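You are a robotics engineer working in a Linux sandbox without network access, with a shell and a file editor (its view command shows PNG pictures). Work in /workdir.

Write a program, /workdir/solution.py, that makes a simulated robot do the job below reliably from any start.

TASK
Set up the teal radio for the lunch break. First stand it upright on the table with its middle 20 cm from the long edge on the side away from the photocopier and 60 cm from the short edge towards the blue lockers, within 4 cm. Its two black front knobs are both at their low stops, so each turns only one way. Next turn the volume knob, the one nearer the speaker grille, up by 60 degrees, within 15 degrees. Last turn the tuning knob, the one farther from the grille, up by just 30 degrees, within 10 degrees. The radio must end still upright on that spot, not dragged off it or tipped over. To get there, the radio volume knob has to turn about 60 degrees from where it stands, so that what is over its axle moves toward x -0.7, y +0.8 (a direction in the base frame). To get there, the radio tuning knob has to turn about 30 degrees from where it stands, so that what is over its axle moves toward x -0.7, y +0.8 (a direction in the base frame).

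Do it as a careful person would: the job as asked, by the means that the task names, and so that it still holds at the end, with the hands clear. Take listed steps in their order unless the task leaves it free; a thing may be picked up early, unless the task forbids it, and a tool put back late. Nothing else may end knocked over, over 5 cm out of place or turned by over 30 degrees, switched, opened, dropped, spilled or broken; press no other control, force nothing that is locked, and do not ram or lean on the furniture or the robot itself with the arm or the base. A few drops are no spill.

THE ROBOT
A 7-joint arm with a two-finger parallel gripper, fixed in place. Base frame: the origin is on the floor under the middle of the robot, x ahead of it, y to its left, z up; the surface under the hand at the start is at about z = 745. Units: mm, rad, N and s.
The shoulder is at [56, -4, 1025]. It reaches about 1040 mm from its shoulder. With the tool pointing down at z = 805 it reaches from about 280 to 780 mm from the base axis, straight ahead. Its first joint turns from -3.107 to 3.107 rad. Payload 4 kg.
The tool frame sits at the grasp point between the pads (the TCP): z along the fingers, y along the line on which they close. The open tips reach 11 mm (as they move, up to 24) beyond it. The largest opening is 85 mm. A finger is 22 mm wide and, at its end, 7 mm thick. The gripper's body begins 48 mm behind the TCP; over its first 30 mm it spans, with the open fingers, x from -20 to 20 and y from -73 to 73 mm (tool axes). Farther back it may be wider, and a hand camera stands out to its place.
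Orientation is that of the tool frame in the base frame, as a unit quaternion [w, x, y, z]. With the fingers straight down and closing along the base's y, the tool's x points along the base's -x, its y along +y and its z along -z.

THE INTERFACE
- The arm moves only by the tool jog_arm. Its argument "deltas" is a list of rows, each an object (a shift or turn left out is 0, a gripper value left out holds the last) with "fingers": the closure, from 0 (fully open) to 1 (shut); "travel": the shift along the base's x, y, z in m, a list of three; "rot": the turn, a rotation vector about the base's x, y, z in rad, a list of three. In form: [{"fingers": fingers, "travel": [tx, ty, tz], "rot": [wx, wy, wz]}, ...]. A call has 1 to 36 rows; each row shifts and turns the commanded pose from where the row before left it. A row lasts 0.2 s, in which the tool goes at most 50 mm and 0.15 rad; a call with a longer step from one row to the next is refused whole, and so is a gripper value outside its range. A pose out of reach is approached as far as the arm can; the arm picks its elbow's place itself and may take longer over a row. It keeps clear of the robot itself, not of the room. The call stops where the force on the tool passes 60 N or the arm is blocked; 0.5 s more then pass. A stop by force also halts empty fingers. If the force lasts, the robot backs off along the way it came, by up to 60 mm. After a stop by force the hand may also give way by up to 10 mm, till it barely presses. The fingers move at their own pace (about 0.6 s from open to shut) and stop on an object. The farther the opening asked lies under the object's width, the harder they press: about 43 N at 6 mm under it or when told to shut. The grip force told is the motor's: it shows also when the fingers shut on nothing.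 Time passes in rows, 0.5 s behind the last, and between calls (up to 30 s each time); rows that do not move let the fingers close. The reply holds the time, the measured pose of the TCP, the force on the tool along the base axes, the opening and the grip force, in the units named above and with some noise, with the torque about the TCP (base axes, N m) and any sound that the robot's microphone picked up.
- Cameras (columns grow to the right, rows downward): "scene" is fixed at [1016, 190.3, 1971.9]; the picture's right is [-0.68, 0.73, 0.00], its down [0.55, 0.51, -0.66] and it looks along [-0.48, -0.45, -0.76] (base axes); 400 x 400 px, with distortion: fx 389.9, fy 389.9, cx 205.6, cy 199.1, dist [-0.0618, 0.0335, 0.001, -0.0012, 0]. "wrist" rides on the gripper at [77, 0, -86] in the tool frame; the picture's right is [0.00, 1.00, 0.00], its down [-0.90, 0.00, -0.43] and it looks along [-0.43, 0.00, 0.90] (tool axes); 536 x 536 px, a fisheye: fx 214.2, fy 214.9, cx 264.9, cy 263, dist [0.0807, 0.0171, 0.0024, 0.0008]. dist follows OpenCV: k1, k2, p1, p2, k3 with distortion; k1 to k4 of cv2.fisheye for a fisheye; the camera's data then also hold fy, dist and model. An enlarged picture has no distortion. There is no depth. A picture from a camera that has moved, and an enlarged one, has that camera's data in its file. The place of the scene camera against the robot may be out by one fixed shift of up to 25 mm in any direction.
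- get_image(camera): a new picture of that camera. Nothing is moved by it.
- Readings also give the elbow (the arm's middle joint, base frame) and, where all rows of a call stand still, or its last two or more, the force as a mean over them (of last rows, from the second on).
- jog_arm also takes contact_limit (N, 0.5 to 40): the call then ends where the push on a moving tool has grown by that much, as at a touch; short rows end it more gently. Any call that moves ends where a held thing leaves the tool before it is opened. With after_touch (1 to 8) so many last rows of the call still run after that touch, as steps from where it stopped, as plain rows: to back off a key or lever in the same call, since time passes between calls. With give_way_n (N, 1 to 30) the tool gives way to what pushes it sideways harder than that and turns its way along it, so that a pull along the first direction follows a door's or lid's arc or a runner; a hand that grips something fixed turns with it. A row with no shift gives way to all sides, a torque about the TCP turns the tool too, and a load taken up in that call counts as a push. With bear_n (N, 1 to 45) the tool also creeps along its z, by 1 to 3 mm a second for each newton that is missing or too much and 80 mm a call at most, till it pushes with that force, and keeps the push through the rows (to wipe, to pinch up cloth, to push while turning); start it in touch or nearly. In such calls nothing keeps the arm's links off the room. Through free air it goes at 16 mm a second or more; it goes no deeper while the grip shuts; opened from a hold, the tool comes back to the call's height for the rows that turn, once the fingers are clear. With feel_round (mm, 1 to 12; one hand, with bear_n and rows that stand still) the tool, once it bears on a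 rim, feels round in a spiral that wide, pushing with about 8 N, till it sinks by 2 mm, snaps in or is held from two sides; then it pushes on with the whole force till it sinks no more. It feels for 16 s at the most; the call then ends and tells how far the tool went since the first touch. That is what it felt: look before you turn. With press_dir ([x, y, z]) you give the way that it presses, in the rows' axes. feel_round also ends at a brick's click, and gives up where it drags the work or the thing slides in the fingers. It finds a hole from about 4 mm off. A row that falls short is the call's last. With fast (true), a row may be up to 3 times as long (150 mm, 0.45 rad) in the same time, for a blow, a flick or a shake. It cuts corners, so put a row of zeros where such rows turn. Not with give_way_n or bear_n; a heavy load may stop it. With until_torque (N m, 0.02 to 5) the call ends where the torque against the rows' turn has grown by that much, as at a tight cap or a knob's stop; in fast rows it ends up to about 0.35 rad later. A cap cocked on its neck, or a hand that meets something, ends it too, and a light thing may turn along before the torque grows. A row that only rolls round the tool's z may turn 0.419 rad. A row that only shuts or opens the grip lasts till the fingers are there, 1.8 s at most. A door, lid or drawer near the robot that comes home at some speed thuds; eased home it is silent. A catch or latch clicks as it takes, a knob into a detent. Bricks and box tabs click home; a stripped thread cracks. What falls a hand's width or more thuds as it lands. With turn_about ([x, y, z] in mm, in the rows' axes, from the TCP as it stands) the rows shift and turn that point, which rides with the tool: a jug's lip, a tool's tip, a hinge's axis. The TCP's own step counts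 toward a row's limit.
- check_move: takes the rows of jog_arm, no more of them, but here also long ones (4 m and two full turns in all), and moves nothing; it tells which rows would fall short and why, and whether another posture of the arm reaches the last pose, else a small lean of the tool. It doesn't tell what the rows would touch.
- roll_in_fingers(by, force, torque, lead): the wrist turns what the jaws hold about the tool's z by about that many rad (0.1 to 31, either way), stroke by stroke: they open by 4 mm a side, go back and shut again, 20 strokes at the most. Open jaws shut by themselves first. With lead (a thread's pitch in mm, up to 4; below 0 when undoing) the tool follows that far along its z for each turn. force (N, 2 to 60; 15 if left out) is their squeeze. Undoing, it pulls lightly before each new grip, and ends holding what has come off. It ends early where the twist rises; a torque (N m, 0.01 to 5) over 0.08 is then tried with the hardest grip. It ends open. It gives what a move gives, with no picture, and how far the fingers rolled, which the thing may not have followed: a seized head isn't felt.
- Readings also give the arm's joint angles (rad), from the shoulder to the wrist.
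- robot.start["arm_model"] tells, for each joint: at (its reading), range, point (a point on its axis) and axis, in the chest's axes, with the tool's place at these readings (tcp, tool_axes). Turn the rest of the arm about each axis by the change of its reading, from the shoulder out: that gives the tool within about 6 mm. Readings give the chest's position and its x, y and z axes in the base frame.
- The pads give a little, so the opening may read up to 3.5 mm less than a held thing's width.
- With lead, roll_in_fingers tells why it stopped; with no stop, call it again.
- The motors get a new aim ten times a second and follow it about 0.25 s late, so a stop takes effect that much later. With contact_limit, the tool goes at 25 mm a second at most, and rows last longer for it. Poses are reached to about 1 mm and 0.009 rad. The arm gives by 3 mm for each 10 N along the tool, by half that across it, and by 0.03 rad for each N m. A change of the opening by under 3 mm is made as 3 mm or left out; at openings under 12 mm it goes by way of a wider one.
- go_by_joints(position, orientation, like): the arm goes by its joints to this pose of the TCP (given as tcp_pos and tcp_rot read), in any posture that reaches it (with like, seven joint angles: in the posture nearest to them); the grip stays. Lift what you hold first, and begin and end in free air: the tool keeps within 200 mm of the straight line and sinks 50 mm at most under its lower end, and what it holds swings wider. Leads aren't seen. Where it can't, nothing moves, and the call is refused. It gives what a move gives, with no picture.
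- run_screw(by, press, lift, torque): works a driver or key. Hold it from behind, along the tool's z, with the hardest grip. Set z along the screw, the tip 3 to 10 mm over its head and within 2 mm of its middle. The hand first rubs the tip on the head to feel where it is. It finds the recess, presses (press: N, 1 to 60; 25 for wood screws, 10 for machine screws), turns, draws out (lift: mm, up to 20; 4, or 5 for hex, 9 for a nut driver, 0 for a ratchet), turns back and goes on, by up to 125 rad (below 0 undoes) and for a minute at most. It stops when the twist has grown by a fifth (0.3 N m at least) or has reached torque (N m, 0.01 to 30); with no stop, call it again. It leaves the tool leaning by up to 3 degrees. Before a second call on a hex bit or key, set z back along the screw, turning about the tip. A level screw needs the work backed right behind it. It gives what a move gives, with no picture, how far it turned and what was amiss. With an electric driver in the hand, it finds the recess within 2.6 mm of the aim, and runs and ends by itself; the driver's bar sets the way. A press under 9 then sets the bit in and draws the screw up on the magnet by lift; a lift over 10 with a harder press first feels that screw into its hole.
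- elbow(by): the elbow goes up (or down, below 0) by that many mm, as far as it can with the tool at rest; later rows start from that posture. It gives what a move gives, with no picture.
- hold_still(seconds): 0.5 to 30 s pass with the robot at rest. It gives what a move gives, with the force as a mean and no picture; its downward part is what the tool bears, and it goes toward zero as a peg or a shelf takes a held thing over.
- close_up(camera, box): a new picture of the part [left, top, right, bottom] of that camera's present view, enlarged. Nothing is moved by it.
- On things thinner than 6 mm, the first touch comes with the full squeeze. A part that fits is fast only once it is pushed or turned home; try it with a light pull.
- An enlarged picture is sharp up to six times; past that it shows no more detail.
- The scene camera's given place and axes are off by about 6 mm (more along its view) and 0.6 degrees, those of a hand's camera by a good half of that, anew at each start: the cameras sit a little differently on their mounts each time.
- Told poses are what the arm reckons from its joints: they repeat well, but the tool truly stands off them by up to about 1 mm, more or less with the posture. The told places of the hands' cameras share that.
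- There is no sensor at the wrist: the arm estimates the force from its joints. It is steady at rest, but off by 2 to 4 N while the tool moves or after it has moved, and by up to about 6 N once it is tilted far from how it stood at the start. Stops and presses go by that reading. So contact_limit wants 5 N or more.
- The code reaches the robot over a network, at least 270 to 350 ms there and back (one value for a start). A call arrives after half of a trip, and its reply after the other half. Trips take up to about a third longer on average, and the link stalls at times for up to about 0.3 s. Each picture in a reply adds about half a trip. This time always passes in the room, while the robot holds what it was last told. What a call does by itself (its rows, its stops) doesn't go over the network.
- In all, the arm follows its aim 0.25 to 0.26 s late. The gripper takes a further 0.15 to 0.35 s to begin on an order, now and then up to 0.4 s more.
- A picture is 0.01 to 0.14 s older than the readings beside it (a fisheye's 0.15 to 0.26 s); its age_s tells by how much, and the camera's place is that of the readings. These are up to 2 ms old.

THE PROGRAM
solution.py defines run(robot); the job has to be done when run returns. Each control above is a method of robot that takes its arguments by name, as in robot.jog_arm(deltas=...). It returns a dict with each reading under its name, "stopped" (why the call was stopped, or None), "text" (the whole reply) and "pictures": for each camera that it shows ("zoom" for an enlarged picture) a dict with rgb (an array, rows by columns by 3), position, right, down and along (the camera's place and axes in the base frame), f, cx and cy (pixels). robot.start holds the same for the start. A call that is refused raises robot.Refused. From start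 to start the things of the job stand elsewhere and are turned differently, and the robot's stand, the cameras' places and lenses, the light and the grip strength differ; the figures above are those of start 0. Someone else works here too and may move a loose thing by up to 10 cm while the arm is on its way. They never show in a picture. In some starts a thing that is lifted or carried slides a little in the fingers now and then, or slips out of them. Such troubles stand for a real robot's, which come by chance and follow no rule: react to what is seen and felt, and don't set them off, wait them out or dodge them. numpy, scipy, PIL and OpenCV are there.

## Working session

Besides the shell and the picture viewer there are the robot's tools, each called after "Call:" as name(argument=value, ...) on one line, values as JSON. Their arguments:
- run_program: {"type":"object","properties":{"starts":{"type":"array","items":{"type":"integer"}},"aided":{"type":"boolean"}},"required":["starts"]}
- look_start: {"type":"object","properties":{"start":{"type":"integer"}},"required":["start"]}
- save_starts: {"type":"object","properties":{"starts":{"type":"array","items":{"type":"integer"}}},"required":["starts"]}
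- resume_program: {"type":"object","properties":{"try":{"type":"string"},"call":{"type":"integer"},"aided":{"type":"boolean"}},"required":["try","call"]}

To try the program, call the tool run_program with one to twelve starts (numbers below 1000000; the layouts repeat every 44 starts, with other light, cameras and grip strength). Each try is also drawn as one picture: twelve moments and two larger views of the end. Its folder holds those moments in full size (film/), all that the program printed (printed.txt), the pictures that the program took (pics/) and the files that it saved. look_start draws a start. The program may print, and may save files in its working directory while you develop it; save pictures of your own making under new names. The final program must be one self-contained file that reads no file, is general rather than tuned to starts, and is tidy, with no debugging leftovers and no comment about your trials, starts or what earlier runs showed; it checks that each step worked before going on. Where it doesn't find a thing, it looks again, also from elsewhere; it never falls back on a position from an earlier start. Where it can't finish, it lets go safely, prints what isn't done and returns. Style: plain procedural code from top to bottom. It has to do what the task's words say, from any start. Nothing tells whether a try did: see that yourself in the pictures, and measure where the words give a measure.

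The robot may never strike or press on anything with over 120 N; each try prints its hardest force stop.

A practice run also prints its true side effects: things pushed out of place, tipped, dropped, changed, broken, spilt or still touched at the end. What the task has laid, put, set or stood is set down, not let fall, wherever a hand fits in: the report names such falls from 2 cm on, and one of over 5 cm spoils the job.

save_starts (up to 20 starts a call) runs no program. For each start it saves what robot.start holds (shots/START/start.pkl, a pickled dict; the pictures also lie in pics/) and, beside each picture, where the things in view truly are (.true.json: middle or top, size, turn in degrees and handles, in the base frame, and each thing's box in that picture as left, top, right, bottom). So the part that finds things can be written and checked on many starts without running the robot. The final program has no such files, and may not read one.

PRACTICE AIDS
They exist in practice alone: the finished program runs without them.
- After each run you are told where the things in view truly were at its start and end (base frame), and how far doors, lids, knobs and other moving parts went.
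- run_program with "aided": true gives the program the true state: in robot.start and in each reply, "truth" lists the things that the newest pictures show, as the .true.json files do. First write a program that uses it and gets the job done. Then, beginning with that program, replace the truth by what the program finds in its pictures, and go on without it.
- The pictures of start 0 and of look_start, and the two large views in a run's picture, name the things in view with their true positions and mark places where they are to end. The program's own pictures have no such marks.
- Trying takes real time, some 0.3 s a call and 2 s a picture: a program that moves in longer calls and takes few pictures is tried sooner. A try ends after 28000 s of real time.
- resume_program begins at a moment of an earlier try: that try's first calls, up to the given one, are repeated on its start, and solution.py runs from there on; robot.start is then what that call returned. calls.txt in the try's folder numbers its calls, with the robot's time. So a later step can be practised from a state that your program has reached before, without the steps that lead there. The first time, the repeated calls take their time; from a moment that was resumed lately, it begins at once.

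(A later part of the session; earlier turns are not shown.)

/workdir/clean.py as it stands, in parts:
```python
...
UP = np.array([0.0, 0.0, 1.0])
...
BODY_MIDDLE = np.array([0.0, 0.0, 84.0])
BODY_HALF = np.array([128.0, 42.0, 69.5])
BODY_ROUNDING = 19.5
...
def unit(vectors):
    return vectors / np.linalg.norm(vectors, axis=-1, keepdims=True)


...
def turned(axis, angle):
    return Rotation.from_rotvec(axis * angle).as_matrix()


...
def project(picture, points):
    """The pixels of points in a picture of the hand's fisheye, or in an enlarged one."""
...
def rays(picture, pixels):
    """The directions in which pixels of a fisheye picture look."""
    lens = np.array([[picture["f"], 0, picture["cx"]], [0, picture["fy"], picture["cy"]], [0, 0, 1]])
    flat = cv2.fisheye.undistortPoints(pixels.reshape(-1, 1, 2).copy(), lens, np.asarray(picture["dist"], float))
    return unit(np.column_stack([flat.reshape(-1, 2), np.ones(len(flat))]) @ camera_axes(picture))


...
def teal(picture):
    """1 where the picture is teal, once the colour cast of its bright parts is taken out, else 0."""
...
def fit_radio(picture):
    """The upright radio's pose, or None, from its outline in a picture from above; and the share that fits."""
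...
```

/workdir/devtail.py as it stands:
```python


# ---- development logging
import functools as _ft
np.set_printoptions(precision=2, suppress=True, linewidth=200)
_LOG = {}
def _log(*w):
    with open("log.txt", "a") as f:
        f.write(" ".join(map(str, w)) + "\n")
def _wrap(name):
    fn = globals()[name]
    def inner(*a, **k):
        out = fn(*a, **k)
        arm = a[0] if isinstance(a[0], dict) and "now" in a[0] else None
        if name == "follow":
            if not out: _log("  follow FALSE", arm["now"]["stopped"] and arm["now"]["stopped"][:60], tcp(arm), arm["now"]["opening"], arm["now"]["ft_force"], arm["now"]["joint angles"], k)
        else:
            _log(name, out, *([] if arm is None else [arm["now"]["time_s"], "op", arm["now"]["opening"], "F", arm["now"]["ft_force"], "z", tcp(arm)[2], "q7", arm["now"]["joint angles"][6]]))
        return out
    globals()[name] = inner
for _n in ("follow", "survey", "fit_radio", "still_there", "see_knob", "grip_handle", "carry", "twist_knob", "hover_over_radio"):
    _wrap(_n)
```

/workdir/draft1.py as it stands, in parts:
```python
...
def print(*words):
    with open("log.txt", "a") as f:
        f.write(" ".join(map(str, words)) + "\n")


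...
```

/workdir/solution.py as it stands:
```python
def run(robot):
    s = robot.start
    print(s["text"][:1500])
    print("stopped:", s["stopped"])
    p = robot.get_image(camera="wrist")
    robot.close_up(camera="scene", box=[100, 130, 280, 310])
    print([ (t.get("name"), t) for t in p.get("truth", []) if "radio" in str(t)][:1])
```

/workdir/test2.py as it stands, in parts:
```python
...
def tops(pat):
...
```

View /workdir/tmp_218.png

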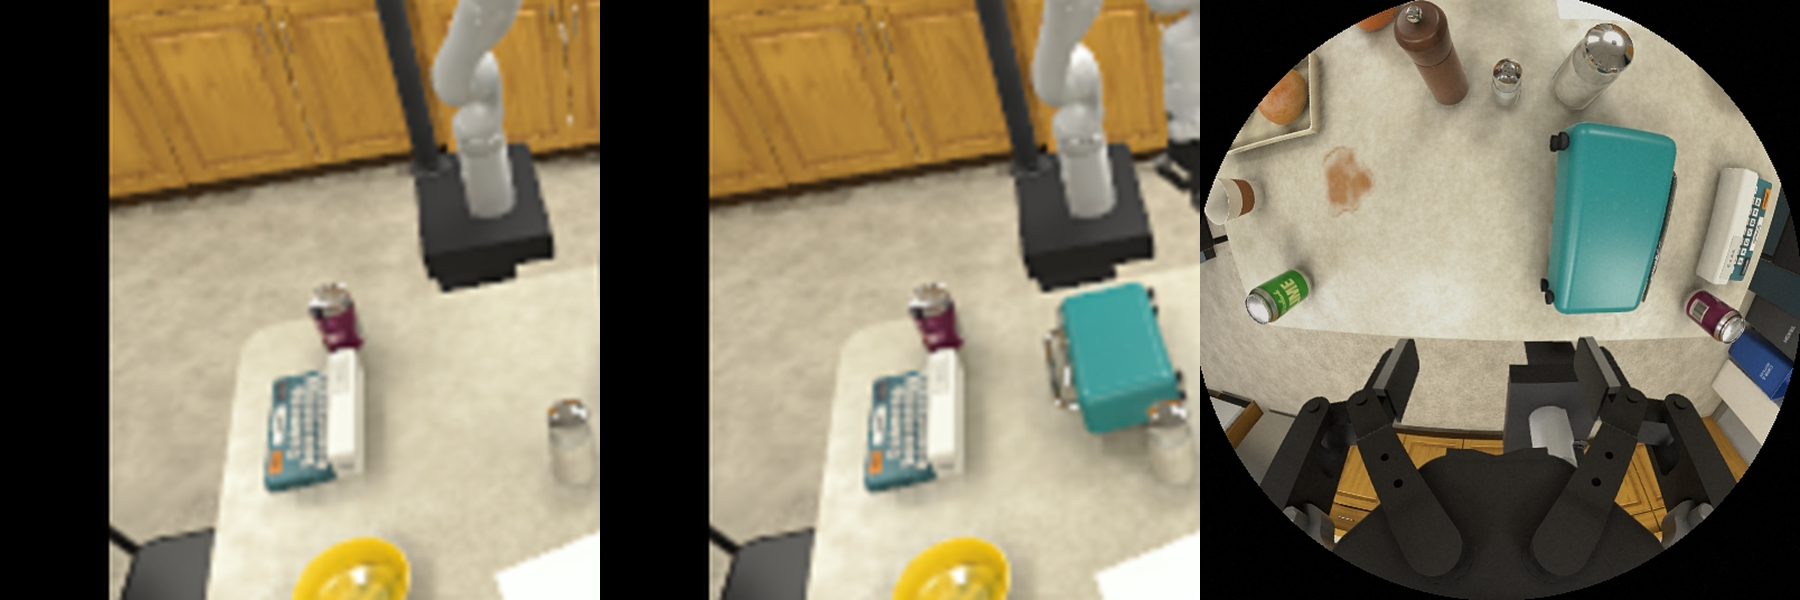

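Call:
resume_program(try="runs/015_start218", call=32, aided=true)

```text
start 218: the program ran to its end; ended at 56 s after 2 calls; force stops 0; side effects: radio is still touched; picture: runs/020_start218/film.png
truly, at the start (base frame, mm): radio middle [396.0, -456.0, 841.0], turned 6.0 degrees; radio volume knob middle [453.0, -501.0, 801.0], turned to 0.0 degrees (shut 0.0, open 270.0); radio tuning knob middle [500.0, -496.0, 801.0], turned to 0.0 degrees (shut 0.0, open 270.0); empty lime can middle [600.0, -370.0, 806.0], turned -90.0 degrees
truly, at the end (base frame, mm): radio middle [202.0, -451.0, 938.0], turned -90.0 degrees; radio volume knob middle [150.0, -503.0, 898.0], turned to 0.0 degrees (shut 0.0, open 270.0); radio tuning knob middle [150.0, -550.0, 898.0], turned to 0.0 degrees (shut 0.0, open 270.0); pepper mill middle [280.0, -680.0, 835.0], turned -90.0 degrees; salt shaker middle [200.0, -670.0, 789.0], turned -90.0 degrees; sugar pourer middle [100.0, -690.0, 812.0], turned -90.0 degrees
truly, parts that move: radio volume knob turns from 0 (shut) to 270 (open) degrees: 0 at the start, 0 to 0 on the way, 0 at the end; radio tuning knob turns from 0 (shut) to 270 (open) degrees: 0 at the start, 0 to 0 on the way, 0 at the end
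time_s: 55.4
tcp_pos: [202.5, -452.3, 1039.3]
tcp_rot: [0.0, -0.707, 0.708, 0.005]
ft_force: [0.2, 0.4, -13.5]
wrist_torque: [-0.02, -0.22, 0.04]
opening: 11.5
grasp_force: 42.3
joint angles: [-0.991, 0.424, 0.429, 1.368, -0.169, 1.395, -0.155]
elbow: [151.0, -149.7, 1407.1]
joints allow a turn about the tool's z of: [3.665, -3.491]
chest position: [0.2, -0.2, 1025.0]
chest axes: [[1.0, 0.0, -0.0001], [0.0, 1.0, 0.0002], [0.0001, -0.0002, 1.0]]
stopped: None
[('radio', {'name': 'radio', 'centre': [202.0, -451.0, 938.0], 'size': [260.0, 86.0, 192.0], 'yaw': -90.0, 'tilt': 1, 'foot_top_z': [841.0, 1035.0], 'handles': [[203.0, -452.0, 1026.0]]})]
```

```bash
cd /workdir && ls; for d in runs/*; do if [ -f $d/log.txt ] && [ $(grep -c '^carry' $d/log.txt) -gt 1 ]; then echo == $d; grep -E '^(carry|hover|  follow|grip_handle)' $d/log.txt | cut -c1-200; fi; done | head -120; cat clean.py devtail.py > solution.py
```

```text
aided1.py
cal.py
cal2.py
cal3.py
camerr.pkl
clean.py
clean_v1.py
col.py
common.py
dbge.py
dbge2.py
dbgk.py
dbgk2.py
devtail.py
draft1.py
ev.py
filmdiff.py
geo.py
kin.py
logsum.py
lp.py
m1.png
m2.png
m3.png
m4.png
mont.py
pics
probe.py
runs
shifts.pkl
shots
show.py
show2.py
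sim_path.py
solution.py
stage.py
stage2.py
start0
tab.py
test1.py
test2.py
test3.py
test4.py
tmp_218.png
vis.py
== runs/011_start18
hover_over_radio [ 305.82 -629.2    -1.71] 16.3 op 85.1 F [-2.1, 0.2, -1.5] z 1039.9 q7 -0.49
grip_handle True 25.4 op 11.8 F [-1.4, 0.3, -0.5] z 941.8 q7 -0.48
  follow FALSE stopped in row 6: the held thing left the tool; the commande [ 305.4 -545.6  961.4] 0.0 [-1.1, 0.1, 0.3] [-1.122, 0.745, 0.059, 1.026, -0.04, 1.356, -0.532] {}
carry [ 305.4  -545.6    -1.71] 29.6 op 0.0 F [-1.1, 0.1, 0.3] z 961.4 q7 -0.532
hover_over_radio [ 302.22 -587.46   -1.73] 36.4 op 85.1 F [-1.0, 0.1, 0.2] z 1040.1 q7 -0.527
grip_handle True 45.3 op 11.5 F [-2.2, -1.4, 2.7] z 942.8 q7 -0.511
  follow FALSE stopped in row 6: the held thing left the tool; the commande [ 102.7 -454.9  962.8] 0.0 [0.2, -1.2, -0.4] [-1.44, 0.417, 0.058, 1.606, -0.026, 1.11, -0.065] {}
carry [ 102.7  -454.9    -1.57] 54.0 op 0.0 F [0.2, -1.2, -0.4] z 962.8 q7 -0.065
hover_over_radio [ 124.32 -451.     -1.61] 60.0 op 85.1 F [0.4, -1.7, -0.7] z 1040.0 q7 -0.161
grip_handle True 69.6 op 11.5 F [-1.2, 0.1, -2.3] z 942.0 q7 -0.141
carry [ 102.2  -454.     -1.57] 72.6 op 11.5 F [-0.2, -0.5, -11.9] z 960.4 q7 -0.066
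hover_over_radio [ 102.58 -453.71   -1.56] 81.1 op 85.1 F [0.6, 0.3, -0.1] z 1039.9 q7 -0.065
hover_over_radio [ 100.15 -451.75   -1.58] 129.1 op 84.7 F [-0.3, -0.1, 0.2] z 1039.9 q7 -0.049
== runs/011_start2
hover_over_radio [ 341.5  -403.47    0.24] 17.5 op 85.2 F [0.6, -0.2, 1.7] z 1040.6 q7 1.236
grip_handle True 27.5 op 11.6 F [0.9, -1.8, 1.5] z 941.5 q7 1.258
  follow FALSE stopped in row 4: the held thing left the tool; the commande [ 341.6 -449.9  960.5] 0.0 [0.5, 0.0, 0.7] [-0.942, 0.592, 0.119, 1.318, -0.066, 1.239, 1.309] {}
carry [ 341.6  -449.9     0.24] 30.7 op 0.0 F [0.5, 0.0, 0.7] z 960.5 q7 1.309
hover_over_radio [ 341.86 -408.96    0.22] 37.2 op 85.2 F [0.1, -1.0, -0.3] z 1039.4 q7 1.229
grip_handle True 46.5 op 11.6 F [1.1, -1.2, 0.7] z 942.1 q7 1.248
  follow FALSE stopped in row 4: the held thing left the tool; the commande [ 339.4 -452.7  961.4] 0.0 [0.2, -0.2, 0.0] [-0.948, 0.585, 0.126, 1.326, -0.073, 1.227, 1.26] {}
carry [ 339.4  -452.7     0.18] 49.7 op 0.0 F [0.2, -0.2, 0.0] z 961.4 q7 1.26
hover_over_radio [ 339.46 -425.76    0.22] 55.8 op 84.8 F [-0.3, -1.1, 0.1] z 1039.9 q7 1.264
grip_handle True 65.4 op 11.6 F [0.4, -3.4, 1.5] z 941.7 q7 1.265
carry [ 201.5  -453.2    -1.57] 75.5 op 11.6 F [0.2, 0.3, -10.4] z 960.7 q7 -0.049
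  follow FALSE stopped in row 6: the force on the tool changed by as much a [ 201.9 -452.5  941.6] 11.6 [0.6, -0.7, -7.4] [-0.908, 0.52, 0.555, 1.58, -0.291, 1.129, -0.045] {'step': 4, 'contact_limit'
hover_over_radio [ 203.46 -450.56   -1.57] 83.7 op 85.2 F [-0.6, -0.6, 0.3] z 1040.6 q7 -0.089
hover_over_radio [ 202.04 -447.64   -1.6 ] 135.8 op 85.2 F [-0.7, -1.0, 0.1] z 1039.7 q7 -0.209
== runs/012_start37
hover_over_radio [ 167.16 -295.05    0.33] 15.2 op 85.1 F [1.4, -1.2, 0.8] z 1039.7 q7 1.552
grip_handle True 24.5 op 11.7 F [-0.3, 1.1, 1.5] z 942.0 q7 1.536
carry [  99.3  -249.7     0.33] 28.6 op 11.7 F [0.0, -0.3, -9.4] z 960.6 q7 1.749
hover_over_radio [ 100.53 -249.77    0.33] 51.1 op 85.1 F [-0.2, 0.7, 0.9] z 1040.5 q7 1.73
grip_handle True 60.3 op 11.7 F [-1.3, 2.1, 2.1] z 942.0 q7 1.756
  follow FALSE stopped in row 7: the held thing left the tool; the commande [  98.3 -406.7  961.1] 0.0 [0.3, 0.7, 0.7] [-1.237, 0.323, 0.321, 1.773, -0.119, 1.058, 0.96] {}
carry [  98.3  -406.7    -0.64] 68.6 op 0.0 F [0.3, 0.7, 0.7] z 961.1 q7 0.96
hover_over_radio [ 100.87 -403.08   -0.42] 74.8 op 85.1 F [0.0, -0.4, 0.4] z 1040.0 q7 1.141
grip_handle True 83.8 op 11.7 F [-0.1, 1.6, 2.4] z 941.8 q7 1.173
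  follow FALSE stopped in row 4: the held thing left the tool; the commande [ 101.  -404.2  960.4] 0.0 [0.2, 1.2, 1.1] [-1.253, 0.325, 0.293, 1.768, -0.108, 1.07, 1.173] {'step': 5}
carry [ 101.   -404.2    -0.42] 85.6 op 0.0 F [0.2, 1.2, 1.1] z 960.4 q7 1.173
hover_over_radio [ 103.07 -399.46   -0.43] 89.8 op 85.1 F [0.3, 0.2, 0.4] z 1040.2 q7 1.136
grip_handle True 98.6 op 11.7 F [0.0, 2.2, 1.4] z 942.0 q7 1.159
carry [ 102.2  -399.7    -0.43] 100.3 op 9.9 F [0.1, -0.3, 0.5] z 962.9 q7 1.145
  follow FALSE stopped in row 1: the held thing left the tool; the commande [ 102.2 -399.4  959.7] 0.0 [0.3, 0.8, 1.3] [-1.241, 0.314, 0.304, 1.789, -0.112, 1.056, 1.147] {'step': 4, 'contact_limit': 
hover_over_radio [ 103.3  -400.82   -0.45] 105.4 op 84.7 F [0.9, -0.2, -0.4] z 1040.2 q7 1.108
grip_handle True 114.1 op 11.7 F [0.7, 1.1, 1.2] z 941.4 q7 1.129
carry [  95.2  -406.5    -1.57] 120.3 op 12.1 F [0.8, -0.5, 2.1] z 962.7 q7 0.129
  follow FALSE stopped in row 1: the held thing left the tool; the commande [  94.9 -406.2  959.7] 0.0 [0.3, -0.9, 2.3] [-1.079, 0.353, 0.557, 1.768, -0.213, 1.089, 0.133] {'step': 4, 'contact_limit':
hover_over_radio [  93.51 -406.18   -1.57] 125.3 op 85.1 F [1.4, 0.1, 0.3] z 1040.3 q7 0.075
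hover_over_radio [  92.18 -407.37   -1.57] 174.0 op 85.1 F [-1.2, 0.1, 0.7] z 1039.8 q7 -0.017
== runs/013_start0
hover_over_radio [ 257.81 -340.      2.29] 15.1 op 85.1 F [1.1, 1.2, 1.0] z 1040.9 q7 0.148
grip_handle True 25.0 op 11.5 F [1.2, 0.7, 3.0] z 942.3 q7 0.08
carry [  98.8 -454.6   -1.7] 38.4 op 11.5 F [2.4, -0.2, -8.0] z 961.0 q7 2.538
hover_over_radio [  96.03 -455.2    -1.69] 53.1 op 85.1 F [0.5, 0.7, 0.2] z 1038.9 q7 -0.269
grip_handle True 62.3 op 11.5 F [2.2, -0.1, 1.5] z 941.6 q7 -0.262
carry [  98.5  -453.6    -1.58] 65.9 op 11.5 F [1.3, 1.1, -10.3] z 960.2 q7 -0.154
hover_over_radio [  98.25 -453.2    -1.57] 74.8 op 85.1 F [1.1, 0.3, -0.6] z 1039.9 q7 -0.141
hover_over_radio [  96.12 -454.95   -1.57] 137.8 op 85.1 F [-1.6, -0.6, 1.2] z 1039.1 q7 -0.127
```

Call:
run_program(starts=[218], aided=true)

```text
start 218: the program ran to its end; ended at 122 s after 78 calls; force stops 0; side effects: none; picture: runs/021_start218/film.png
truly, at the start (base frame, mm): radio middle [396.0, -456.0, 841.0], turned 6.0 degrees; radio volume knob middle [453.0, -501.0, 801.0], turned to 0.0 degrees (shut 0.0, open 270.0); radio tuning knob middle [500.0, -496.0, 801.0], turned to 0.0 degrees (shut 0.0, open 270.0); empty lime can middle [600.0, -370.0, 806.0], turned -90.0 degrees
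truly, at the end (base frame, mm): radio middle [199.0, -449.0, 841.0], turned -91.0 degrees; lunch table top [200.0, -650.0, 745.0], turned -90.0 degrees; radio volume knob middle [147.0, -500.0, 801.0], turned to 60.5 degrees (shut 0.0, open 270.0); radio tuning knob middle [146.0, -547.0, 801.0], turned to 31.7 degrees (shut 0.0, open 270.0); pepper mill middle [280.0, -680.0, 835.0], turned -90.0 degrees; salt shaker middle [200.0, -670.0, 789.0], turned -90.0 degrees; sugar pourer middle [100.0, -690.0, 812.0], turned -90.0 degrees
truly, parts that move: radio volume knob turns from 0 (shut) to 270 (open) degrees: 0 at the start, 0 to 60.5 on the way, 60.5 at the end; radio tuning knob turns from 0 (shut) to 270 (open) degrees: 0 at the start, 0 to 31.7 on the way, 31.7 at the end; label maker j key slides from 0 (shut) to 2 (open) mm: -0 at the start, -0 to -0 on the way, -0 at the end; label maker k key slides from 0 (shut) to 2 (open) mm: -0 at the start, -0 to -0 on the way, -0 at the end; label maker l key slides from 0 (shut) to 2 (open) mm: -0 at the start, -0 to -0 on the way, -0 at the end; label maker v key slides from 0 (shut) to 2 (open) mm: -0 at the start, -0 to -0 on the way, -0 at the end; label maker b key slides from 0 (shut) to 2 (open) mm: -0 at the start, -0 to -0 on the way, -0 at the end; label maker c key slides from 0 (shut) to 2 (open) mm: -0 at the start, -0 to -0 on the way, -0 at the end
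The radio stands on its spot, with both knobs turned up.
```

```bash
cd /workdir && grep -E '^(carry|hover|  follow|grip_handle)' runs/021_start218/log.txt | cut -c1-260; sed -n 12,36p runs/021_start218/calls.txt | tr '\n' ';'; echo; cat stage.py; echo ------; cat stage2.py; echo -----; cat kin.py | head -60; cat test3.py; cat common.py
```

```text
hover_over_radio [ 396.33 -453.21    0.12] 17.9 op 85.0 F [-1.1, -0.4, -0.3] z 1040.6 q7 1.045
grip_handle True 27.2 op 11.9 F [0.3, -1.9, -0.7] z 942.2 q7 1.033
carry [ 202.   -453.6    -1.56] 35.9 op 11.5 F [0.2, -2.5, -11.3] z 959.8 q7 -0.115
  follow FALSE stopped in row 6: the force on the tool changed by as much a [ 202.5 -453.3  942.4] 11.5 [0.6, -0.4, -8.9] [-1.011, 0.499, 0.396, 1.574, -0.211, 1.112, -0.113] {'step': 4, 'contact_limit': 9}
hover_over_radio [ 201.49 -452.39   -1.56] 44.6 op 85.0 F [0.6, -0.1, -1.1] z 1039.6 q7 -0.141
  follow FALSE stopped in row 8: the force on the tool changed by as much a [ 124.5 -543.6  810. ] 38.1 [-0.5, 2.6, -2.8] [-2.304, 1.248, -0.586, 1.452, -0.674, 1.011, 2.756] {'step': 5, 'contact_limit': 7}
hover_over_radio [ 200.72 -451.01   -1.57] 87.2 op 85.0 F [0.8, -1.1, -1.0] z 1038.8 q7 -0.199
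hover_over_radio [ 200.06 -449.19   -1.58] 121.4 op 85.0 F [0.2, -0.5, -0.1] z 1040.8 q7 -0.213
12 22.1 s jog_arm;13 24.5 s jog_arm;14 24.8 s get_image;15 27.2 s jog_arm;16 28.9 s jog_arm;17 31.3 s jog_arm;18 33.7 s jog_arm;19 35.9 s jog_arm;20 38.2 s jog_arm;21 39.8 s jog_arm;22 42.2 s jog_arm;23 43.6 s jog_arm;24 44.6 s jog_arm;25 44.9 s get_image;26 49.0 s jog_arm;27 49.4 s get_image;28 52.8 s jog_arm;29 53.1 s get_image;30 53.6 s close_up;31 55.9 s jog_arm;32 56.2 s get_image;33 56.6 s close_up;34 59.3 s jog_arm;35 60.7 s jog_arm;36 64.4 s jog_arm;


# ---- staged troubles
_run, _survey, _hover, _still, _knobs = run, survey, hover_over_radio, still_there, turn_knobs
def run(robot):
    arm = {"robot": robot, "now": robot.start, "mount error": np.zeros(3)}
    radio, goal = _survey(arm)
    n = {"survey": 0, "hover": 0, "still": 0, "knobs": 0}
    g = globals()
    if np.hypot(radio[0] - 60, radio[1]) < 335:
        radio = _hover(arm, radio, goal)
        grip_handle(arm, radio, grip_plan(radio, goal)[0])
        g["LANE_LENGTH"] = 999
        carry(arm, radio, np.array([100, -250, radio[2]])); let_go(arm)
        g["LANE_LENGTH"] = 210
        _log("STAGED NEAR")
    else:
        def survey(arm):
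            n["survey"] += 1
            r, gl = _survey(arm) if n["survey"] > 1 else (radio, goal)
            return r + ([-70, 70, 0.4] if n["survey"] == 1 else 0), gl
        def hover(arm, r, gl):
            n["hover"] += 1
            r = _hover(arm, r, gl); side = turned(UP, r[2])[:, 1]
            return r + {1: 95 * side, 2: -24 * side}.get(n["hover"], 0)
        def still(arm, r):
            n["still"] += 1
            return _still(arm, r) or n["still"] == 2
        def knobs(arm, r, *a):
            n["knobs"] += 1
            if n["knobs"] == 2: g["still_there"] = lambda *a: True
            _knobs(arm, r + {1: np.array([60, 50, 0]), 2: np.array([-50, 40, 0])}.get(n["knobs"], 0), *a)
            g["still_there"] = _still
        g.update(survey=survey, hover_over_radio=hover, still_there=still, turn_knobs=knobs)
    class R:
        Refused = robot.Refused
        def __getattr__(self, k): return getattr(robot, k)
    rr = R()
    g["_first"] = arm
    src_arm = arm
    _go = g["survey"]
    def first_survey(a):
        a["now"] = src_arm["now"]; a["mount error"] = src_arm["mount error"]; g["survey"] = _go
        return _go(a)
    g["survey"] = first_survey
    _run(robot)
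------


# ---- staged: knob views fail in turn
_see, _count = see_knob, [0]
def see_knob(arm, radio, along):
    _count[0] += 1
    face, pointer = _see(arm, radio, along)
    return (face, None) if _count[0] in (1, 5, 6, 8, 9) else (face, pointer)
-----
import numpy as np, pickle
from scipy.spatial.transform import Rotation as Rot
from common import *
S=pickle.load(open('/workdir/shots/0/start.pkl','rb')); M=S['arm_model']; CH=np.array(S['chest position'])
RNG=np.array(M['range'])
def fk(q):
    R=np.eye(3); t=np.zeros(3); pts=[]; axs=[]
    for i in range(7):
        p=R@np.array(M['point'][i])+t; a=R@np.array(M['axis'][i]); a/=np.linalg.norm(a); pts.append(p+CH); axs.append(a)
        Q=Rot.from_rotvec(a*(q[i]-M['at'][i])).as_matrix(); R=Q@R; t=Q@(t-p)+p
    return R@np.array(M['tcp'])+t+CH, R@np.array(M['tool_axes']).T, np.array(pts), np.array(axs)
def ik(q,p,R,it=30):
    q=np.array(q,float)
    for _ in range(it):
        P,Q,pts,axs=fk(q); e=np.r_[(p-P)/300,Rot.from_matrix(R@Q.T).as_rotvec()]
        if np.linalg.norm(e)<1e-4: break
        J=np.vstack([np.cross(axs,P-pts).T/300,axs.T])
        q+=J.T@np.linalg.solve(J@J.T+1e-3*np.eye(6),e)
    return q
def track(q,p,R,n=20):
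    P,Q,_,_=fk(q); w=Rot.from_matrix(R@Q.T).as_rotvec(); out=[]
    for i in range(1,n+1):
        q=ik(q,P+(np.array(p)-P)*i/n,Rot.from_rotvec(w*i/n).as_matrix()@Q); out.append(q)
    return q,np.array(out)
if __name__=='__main__':
    print(fk([-1.543, 0.379, 0.346, 1.374, -0.127, 1.412, -1.255])[:3])
    print(fk([-1.087, 1.131, 1.916, 1.155, -1.285, 2.047, -3.056])[:2])
import sys
from test2 import *
import inspect
src=inspect.getsource(S.facing).replace('def facing','def facing_m').replace('return choices[int(np.argmax(evidence))]','return choices[int(np.argmax(evidence))],abs(evidence[0]-evidence[1])')
exec(src,S.__dict__)
src=inspect.getsource(S.find_edge).replace('    if scores.max() <','    EL.append([scores.max(),scores.max()/rival])\n    if scores.max() <'); S.EL=[]; exec(src,S.__dict__)
from sim_path import lay as LAY
TB={s:tb for s,tb,r in LAY}
D=tops(sys.argv[1]); R={0:[],1:[],2:[]}; sh=[]; mg=[]; ro=[]; go=[]
for d,s,e,P in D:
    r=lay(s); first=True
    q=rough_radio(P[1:4]); q,m=S.facing_m(P[1:4],q); ro.append([np.hypot(*(q-r)[:2]),np.degrees(abs(wrap(q[2]-r[2]))),m])
    S.EL.clear(); g=find_goal(P[1:4],q); go.append([*(g[:2]-TB[s%44]-[0,200]),np.degrees(g[2])+90,*np.ravel(S.EL)])
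    for p in P[4:]:
        z=p['position'][2]; kind=0 if z>1100 else 1 if z>1050 else 2
        if z<980 or z>1200: continue
        q,share=fit_radio(p)
        if kind==0 and np.hypot(*(p['position'][:2]-q[:2]))<130: sh.append(share); mg.append(S.facing_m([p],q)[1])
        if first: R[kind].append([np.hypot(*(q-r)[:2]),np.degrees(abs(wrap(2*(q[2]-r[2]))/2)),share])
        if kind==2: first=False
print('min hover shares',np.sort(sh)[:5],'facing margins',np.sort(mg)[:5],len(mg))
for k in R: a=np.array(R[k]); print('   ',k,len(a),'mean',a.mean(0),'max',a.max(0)[:2],'minshare',a[:,2].min().round(2))
print('rough max',np.max(ro,0),'min',np.min(ro,0)); print('goal min',np.min(go,0),'max',np.max(go,0))
import numpy as np, cv2, pickle
from scipy.spatial.transform import Rotation as Rot
UP=np.array([0,0,1.])
def rot_of(r):
    w,x,y,z=r['tcp_rot']; return Rot.from_quat([x,y,z,w]).as_matrix()
def quat_of(R):
    x,y,z,w=Rot.from_matrix(R).as_quat(); return [float(w),float(x),float(y),float(z)]
def frame(z,xh):
    z=np.array(z,float); z/=np.linalg.norm(z); x=np.array(xh,float); x-=z*(x@z); x/=np.linalg.norm(x)
    return np.column_stack([x,np.cross(z,x),z])
def down(a): return frame(-UP,[np.cos(a),np.sin(a),0])
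def move(robot,r,p,R,step=40,turn=0.12,fingers=None,**kw):
    d=np.array(p,float)-r['tcp_pos']; w=Rot.from_matrix(R@rot_of(r).T).as_rotvec()
    n=int(max(1,np.ceil(np.linalg.norm(d)/step),np.ceil(np.linalg.norm(w)/turn)))
    row={'travel':list(map(float,d/n/1000)),'rot':list(map(float,w/n))}
    if fingers is not None: row['fingers']=fingers
    while n>0:
        r=robot.jog_arm(deltas=[row]*min(n,36),**kw); n-=36
        if r['stopped']: break
    return r
```

```bash
cd /workdir && cp clean.py solution.py && cat lp.py; sed -n 1,40p test2.py; cat > fall1.py <<'E'
import numpy as np, cv2, json, pickle
from PIL import Image
import clean as S
from clean import *
np.set_printoptions(precision=3,suppress=True,linewidth=160)
def load(p):
    d=json.load(open(p+'.json')); d={k:(np.array(v,float) if isinstance(v,list) else v) for k,v in d.items()}
    d['rgb']=np.array(Image.open(p+'.png').convert('RGB')); return d
R='runs/015_start218/pics/'
P=[load(R+f'{n:03d}_wrist') for n in (44,47,49,51,54,56,59,61,64)]
print(P[0].keys())
rows=[]
for p in P[:6]:
    m=teal(p); o=p['rgb'].copy(); o[m>0]=(o[m>0]*0.5+[127,0,127]).astype(np.uint8); rows.append(o)
    print(p['position'],fit_radio(p))
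Image.fromarray(np.vstack([np.hstack(rows[:3]),np.hstack(rows[3:])])).save('tmp_a.png')
E
python fall1.py
```

```text
import json,numpy as np
from PIL import Image
def load(f):
    j=json.load(open(f[:-4]+'.json')); p={k:(np.array(v,float) if isinstance(v,list) else v) for k,v in j.items()}
    p['rgb']=np.array(Image.open(f).convert('RGB')); return p
import sys,glob,re,numpy as np,cv2,importlib
from lp import load
from geo import truth
import clean as S
from clean import *
np.set_printoptions(precision=2,suppress=True,linewidth=200)
def lay(s):
    for k in (s%44,s%44+44):
        try:
            t=truth(k)
            if 'radio' in t: return np.array([*t['radio']['centre'][:2],np.radians(t['radio']['yaw'])])
        except FileNotFoundError: pass
def tops(pat):
    out=[]
    for d in sorted(glob.glob(pat)):
        s=int(d.split('start')[-1]); P=[load(f) for f in sorted(glob.glob(d+'/pics/*_wrist.png'))]
        w=P[0]; tool=np.array([[-1,0,0],[0,1,0],[0,0,-1.]])
        # tool frame of the start picture from the known mounting
        ax=camera_axes(w); m=np.array([[0,1,0],[-0.9023,0,-0.4311],[-0.4311,0,0.9023]])
        import pickle
        st=pickle.load(open(f'shots/{s%44}/start.pkl','rb')); sw=st['pictures']['wrist']
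        st=dict(st,pictures={'wrist':dict(w,**{k:sw[k] for k in('position','right','down','along')})})
        e=mount_error(st,P[1:4]); P=[corrected(p,e) for p in P]
        out.append((d,s,e,P))
    return out
def teal_wb(picture):
    rgb=cv2.GaussianBlur(picture["rgb"].astype(np.float32), (0, 0), 0.7)
    bright=rgb[rgb.min(2)>np.percentile(rgb.min(2),75)]
    cast=np.median(bright/bright.mean(1,keepdims=True),0)
    red, green, blue = cv2.split(rgb/(cast/np.array([1.035,1.01,0.955],np.float32)))
    low, high = np.minimum(green, blue), np.maximum(green, blue)
    return ((low - red > TH * (high + 25)) & (np.abs(green - blue) < 0.5 * (high - red))).astype(np.float32)
def fit_hull(picture):
    pose = rough_radio([picture])
    if pose is None: return None, 0.0
    outlines, _ = cv2.findContours(S.teal(picture).astype(np.uint8), cv2.RETR_EXTERNAL, cv2.CHAIN_APPROX_NONE)
    pixels = np.vstack([o for o in outlines if len(o) > 30] or outlines).reshape(-1, 2)
    directions = rays(picture, pixels[in_view(picture, pixels)].astype(float))
    directions = directions[(outline_gaps(pose, picture["position"], directions) < 30)&(directions[:,2]<-.2)]
    if len(directions) < 40: return None, 0.0
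dict_keys(['position', 'right', 'down', 'along', 'f', 'cx', 'cy', 'fy', 'dist', 'model', 'age_s', 'rgb'])
[ 210.6 -529.8 1124.8] (array([  67.097, -474.338,    1.538]), np.float64(0.43373493975903615))
[  63.7 -553.7 1125. ] (array([  52.192, -524.595,    1.402]), np.float64(0.21341463414634146))
[  39.7 -601.8 1125.5] (array([  66.449, -485.322,    1.643]), np.float64(0.4528301886792453))
[  37.4 -618.3 1125.9] (array([  46.266, -538.253,    1.405]), np.float64(0.23026315789473684))
[  75.9 -618.  1125.8] (array([  53.655, -538.904,    1.402]), np.float64(0.19205298013245034))
[   0.2 -494.6 1286. ] (array([  71.672, -503.488,    1.636]), np.float64(0.453781512605042))
```

View /workdir/tmp_a.png

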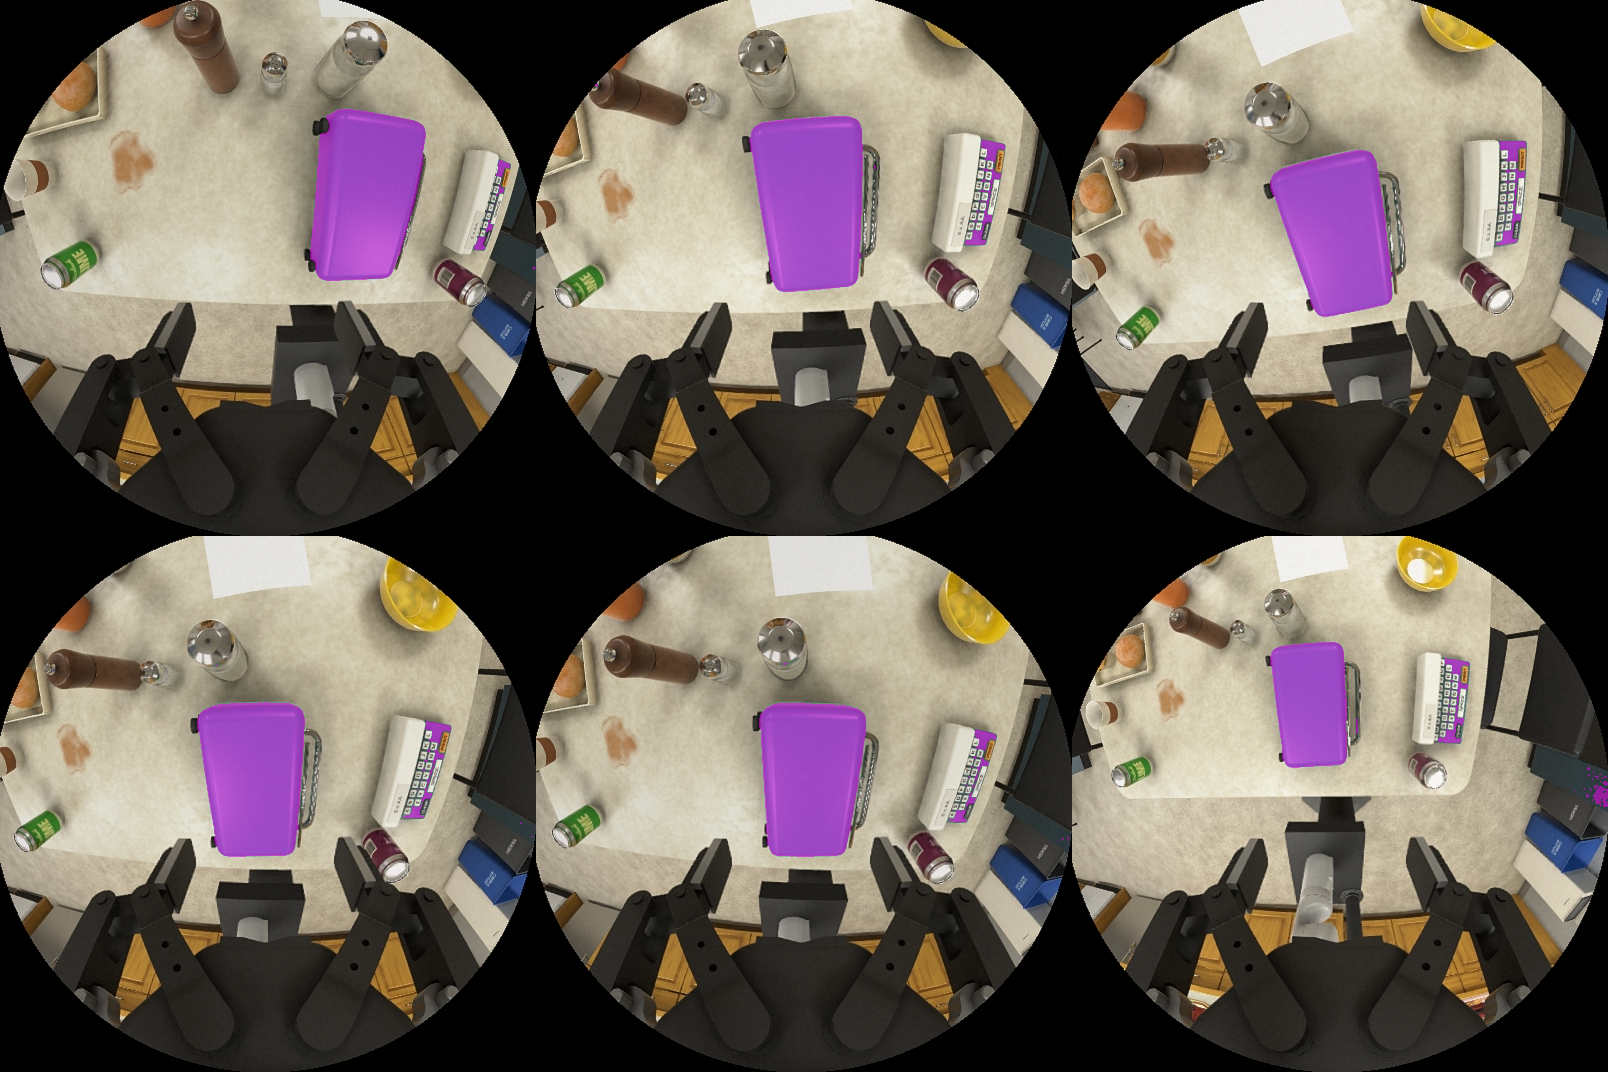

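```bash
cd /workdir && cat > fall2.py <<'E'
from test2 import *
from PIL import Image
d,s,e,P=tops('runs/015_start218')[0]
print(len(P),e)
P=P[-9:]
def gaps(middle,axes,origin,directions):
    origin, directions = (origin - middle) @ axes, directions @ axes
    depths = np.linspace(-160, 160, 81) - (directions @ origin)[:, None]
    beyond = np.abs(origin + depths[..., None] * directions[:, None]) - (BODY_HALF - BODY_ROUNDING)
    return (np.linalg.norm(np.maximum(beyond, 0), axis=-1) + np.minimum(beyond.max(-1), 0)).min(1) - BODY_ROUNDING
def outline(picture,middle,axes):
    patches, _ = cv2.findContours(teal(picture).astype(np.uint8), cv2.RETR_EXTERNAL, cv2.CHAIN_APPROX_NONE)
    pixels = np.vstack([patch for patch in patches if len(patch) > 30] or patches).reshape(-1, 2)
    directions = rays(picture, pixels.astype(float))
    directions = directions[(gaps(middle,axes, picture["position"], directions) < 30) & (directions[:, 2] < -0.2)]
    flat = (directions[:, :2] / directions[:, 2:]).astype(np.float32)
    corners = directions[cv2.convexHull(flat, returnPoints=False).ravel()]
    return unit(np.vstack([np.linspace(a, b, int(np.linalg.norm(a - b) / 0.015) + 1, endpoint=False) for a, b in zip(corners, np.roll(corners, 1, 0))]))
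m0=np.array([50,-492,795.]); A0=turned(UP,np.radians(-88))@turned(np.array([1.,0,0]),np.pi/2)
print(A0)
for sel in ([0,1],[0,2],[1],[2],[3,4],[5,6,7],list(range(8))):
    Q=[P[i] for i in sel]; O=[outline(p,m0,A0) for p in Q]
    f=lambda c: np.concatenate([gaps(m0+c[:3],Rotation.from_rotvec(c[3:]).as_matrix()@A0,p['position'],o) for p,o in zip(Q,O)])
    c=np.zeros(6)
    for tol in (10.,3.):
        r=least_squares(f,c,loss='arctan',f_scale=tol,x_scale=[1,1,1,.01,.01,.01],max_nfev=40); c=r.x
    A=Rotation.from_rotvec(c[3:]).as_matrix()@A0; m=m0+c[:3]
    print(sel,m,'ex',A[:,0],'ez',A[:,2],'handle',m+100*A[:,2],'bbox mid',m+12*A[:,2],np.mean(abs(r.fun)<3))
ims=[]
for p in (P[0],P[1],P[2]):
    k=4; im=cv2.resize(p['rgb'],None,fx=k,fy=k,interpolation=cv2.INTER_CUBIC)
    pts=[[x,0,184] for x in range(-90,91,30)]+[[x,y,z] for x in(-108,108) for y in(-28,28) for z in (0,7)]
    for u in project(p,m+(np.array(pts)-BODY_MIDDLE)@A.T): cv2.circle(im,tuple(int(v) for v in (u+.5)*k),3,(255,0,0),-1)
    c=((project(p,m)+.5)*k).astype(int); ims.append(im[c[1]-450:c[1]+450,c[0]-330:c[0]+330])
Image.fromarray(np.hstack(ims)).save('tmp_a.png')
E
python fall2.py
```

```text
19 [ 0.5  -3.63 -2.85]
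[[ 0.03  0.   -1.  ]
 [-1.    0.   -0.03]
 [ 0.    1.    0.  ]]
[0, 1] [  55.05 -492.99  807.37] ex [ 0.04 -0.99  0.12] ez [-1.   -0.04 -0.03] handle [ -44.83 -497.17  804.74] bbox mid [  43.06 -493.49  807.05] 0.8288288288288288
[0, 2] [  53.93 -493.17  806.64] ex [ 0.03 -0.99  0.12] ez [-1.   -0.04 -0.05] handle [ -45.88 -497.19  801.9 ] bbox mid [  41.95 -493.66  806.07] 0.803076923076923
[1] [  53.8  -492.63  810.52] ex [ 0.04 -0.99  0.15] ez [-1.   -0.04 -0.01] handle [ -46.1  -496.97  809.77] bbox mid [  41.82 -493.15  810.43] 0.9221556886227545
[2] [  51.98 -492.58  810.51] ex [ 0.04 -0.99  0.16] ez [-1.   -0.05 -0.03] handle [ -47.88 -497.12  807.69] bbox mid [  40.   -493.12  810.17] 0.9371069182389937
[3, 4] [  52.85 -492.76  810.64] ex [ 0.04 -0.99  0.16] ez [-1.   -0.05 -0.02] handle [ -47.03 -497.42  809.07] bbox mid [  40.87 -493.32  810.45] 0.9442622950819672
[5, 6, 7] [  57.6  -493.81  805.44] ex [ 0.04 -1.    0.08] ez [-1.   -0.04 -0.01] handle [ -42.31 -498.08  804.51] bbox mid [  45.61 -494.32  805.32] 0.7305555555555555
[0, 1, 2, 3, 4, 5, 6, 7] [  54.07 -492.99  807.7 ] ex [ 0.04 -0.99  0.13] ez [-1.   -0.04 -0.04] handle [ -45.74 -497.38  803.52] bbox mid [  42.1  -493.52  807.2 ] 0.7856525496974935
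```

View /workdir/tmp_a.png

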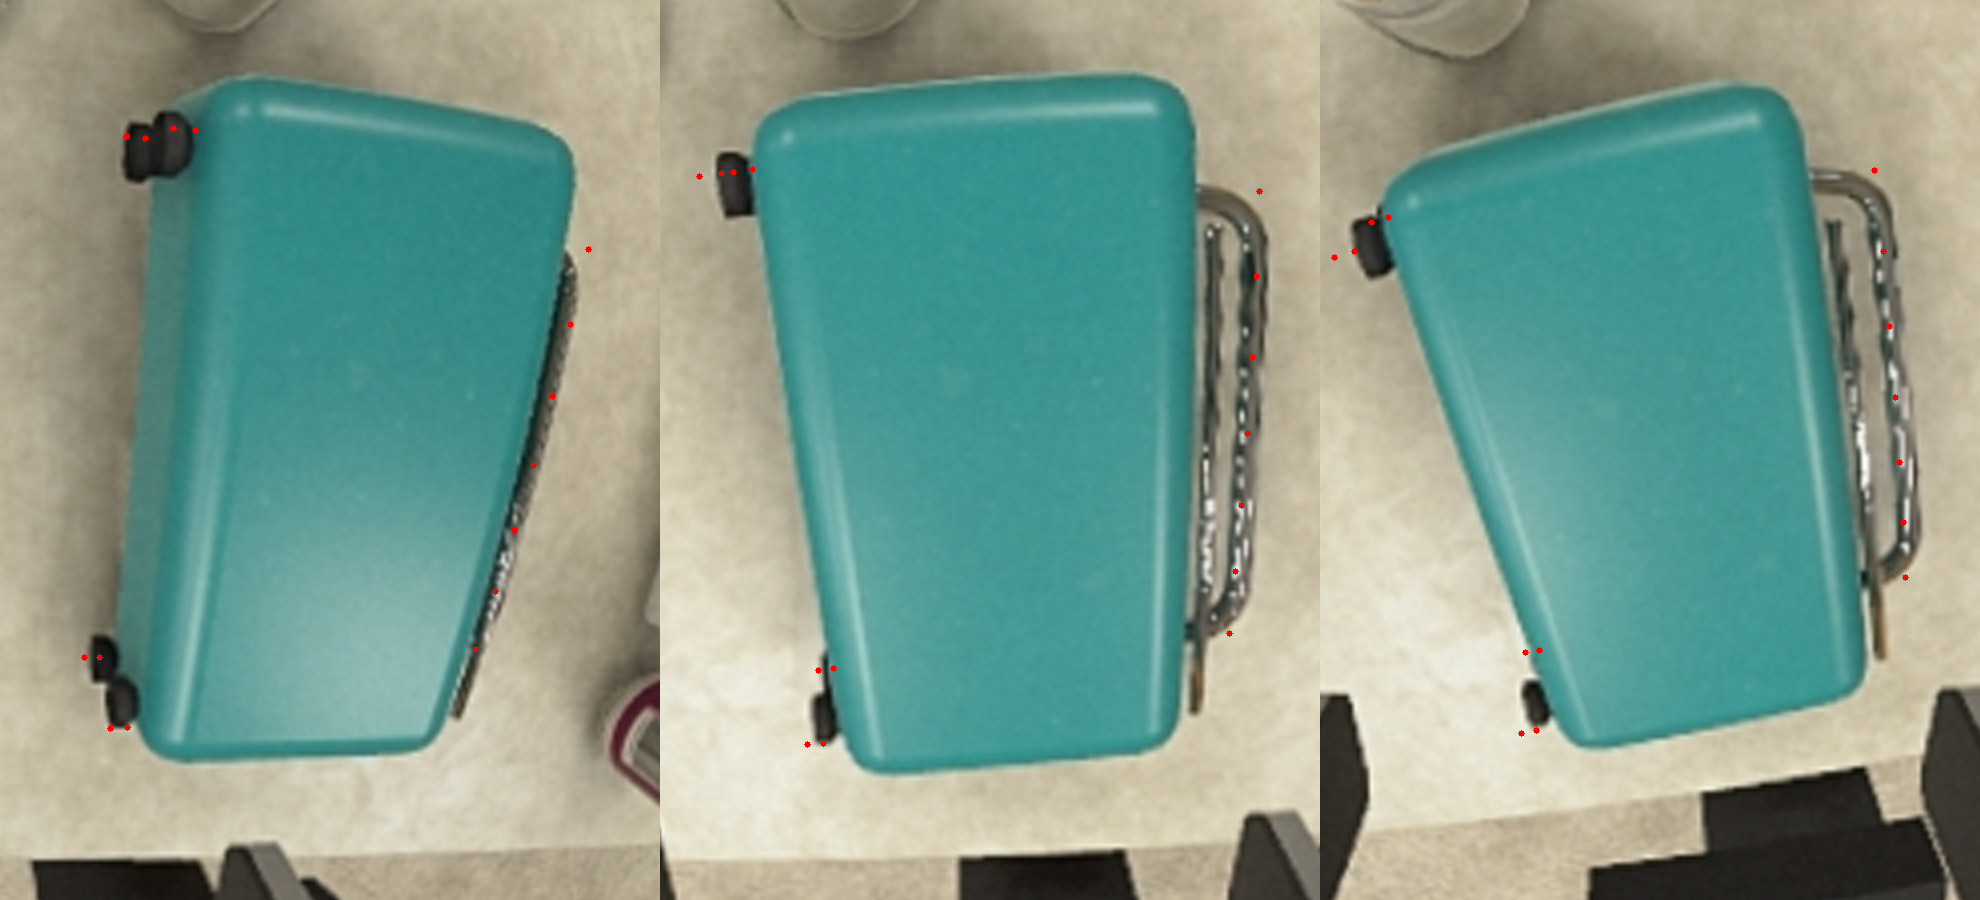

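```bash
cd /workdir && cat > fall3.py <<'E'
exec(open('fall2.py').read().split("for sel in")[0])
Q=P[:8]; O=[outline(p,m0,A0) for p in Q]
def gaps2(middle,axes,half,rr,origin,directions):
    origin, directions = (origin - middle) @ axes, directions @ axes
    depths = np.linspace(-160, 160, 81) - (directions @ origin)[:, None]
    beyond = np.abs(origin + depths[..., None] * directions[:, None]) - (half - rr)
    return (np.linalg.norm(np.maximum(beyond, 0), axis=-1) + np.minimum(beyond.max(-1), 0)).min(1) - rr
f=lambda c: np.concatenate([gaps2(m0+c[:3],Rotation.from_rotvec(c[3:6]).as_matrix()@A0,c[6:9],c[9],p['position'],o) for p,o in zip(Q,O)])
c=np.r_[np.zeros(6),BODY_HALF,19.5]
for tol in (10.,3.,2.):
    r=least_squares(f,c,loss='arctan',f_scale=tol,x_scale=[1,1,1,.01,.01,.01,1,1,1,1],max_nfev=60); c=r.x
A=Rotation.from_rotvec(c[3:6]).as_matrix()@A0
print(m0+c[:3],A[:,0],A[:,2],c[6:],np.mean(abs(r.fun)<3))
E
python fall3.py | tail -1
cat > solution.py <<'E'
def run(robot):
    r = robot.check_move(deltas=[{"travel":[0,-0.1,0]},{"rot":[0,0.5,0]}])
    print({k:v for k,v in r.items() if k!="pictures"})
    r = robot.check_move(deltas=[{"travel":[0,-0.1,0]},{"travel":[0.6,-0.3,0]},{"rot":[0,0.5,0]}])
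    print({k:v for k,v in r.items() if k!="pictures"})
    r = robot.check_move(deltas=[{"travel":[-0.2,0.15,-0.1]},{"rot":[-0.8,-0.8,0]}])
    print({k:v for k,v in r.items() if k!="pictures"})
E
```

```text
[  53.38 -493.79  799.93] [ 0.04 -1.    0.08] [-1.   -0.05 -0.03] [127.95  46.67  73.02  23.18] 0.9792566983578219
```

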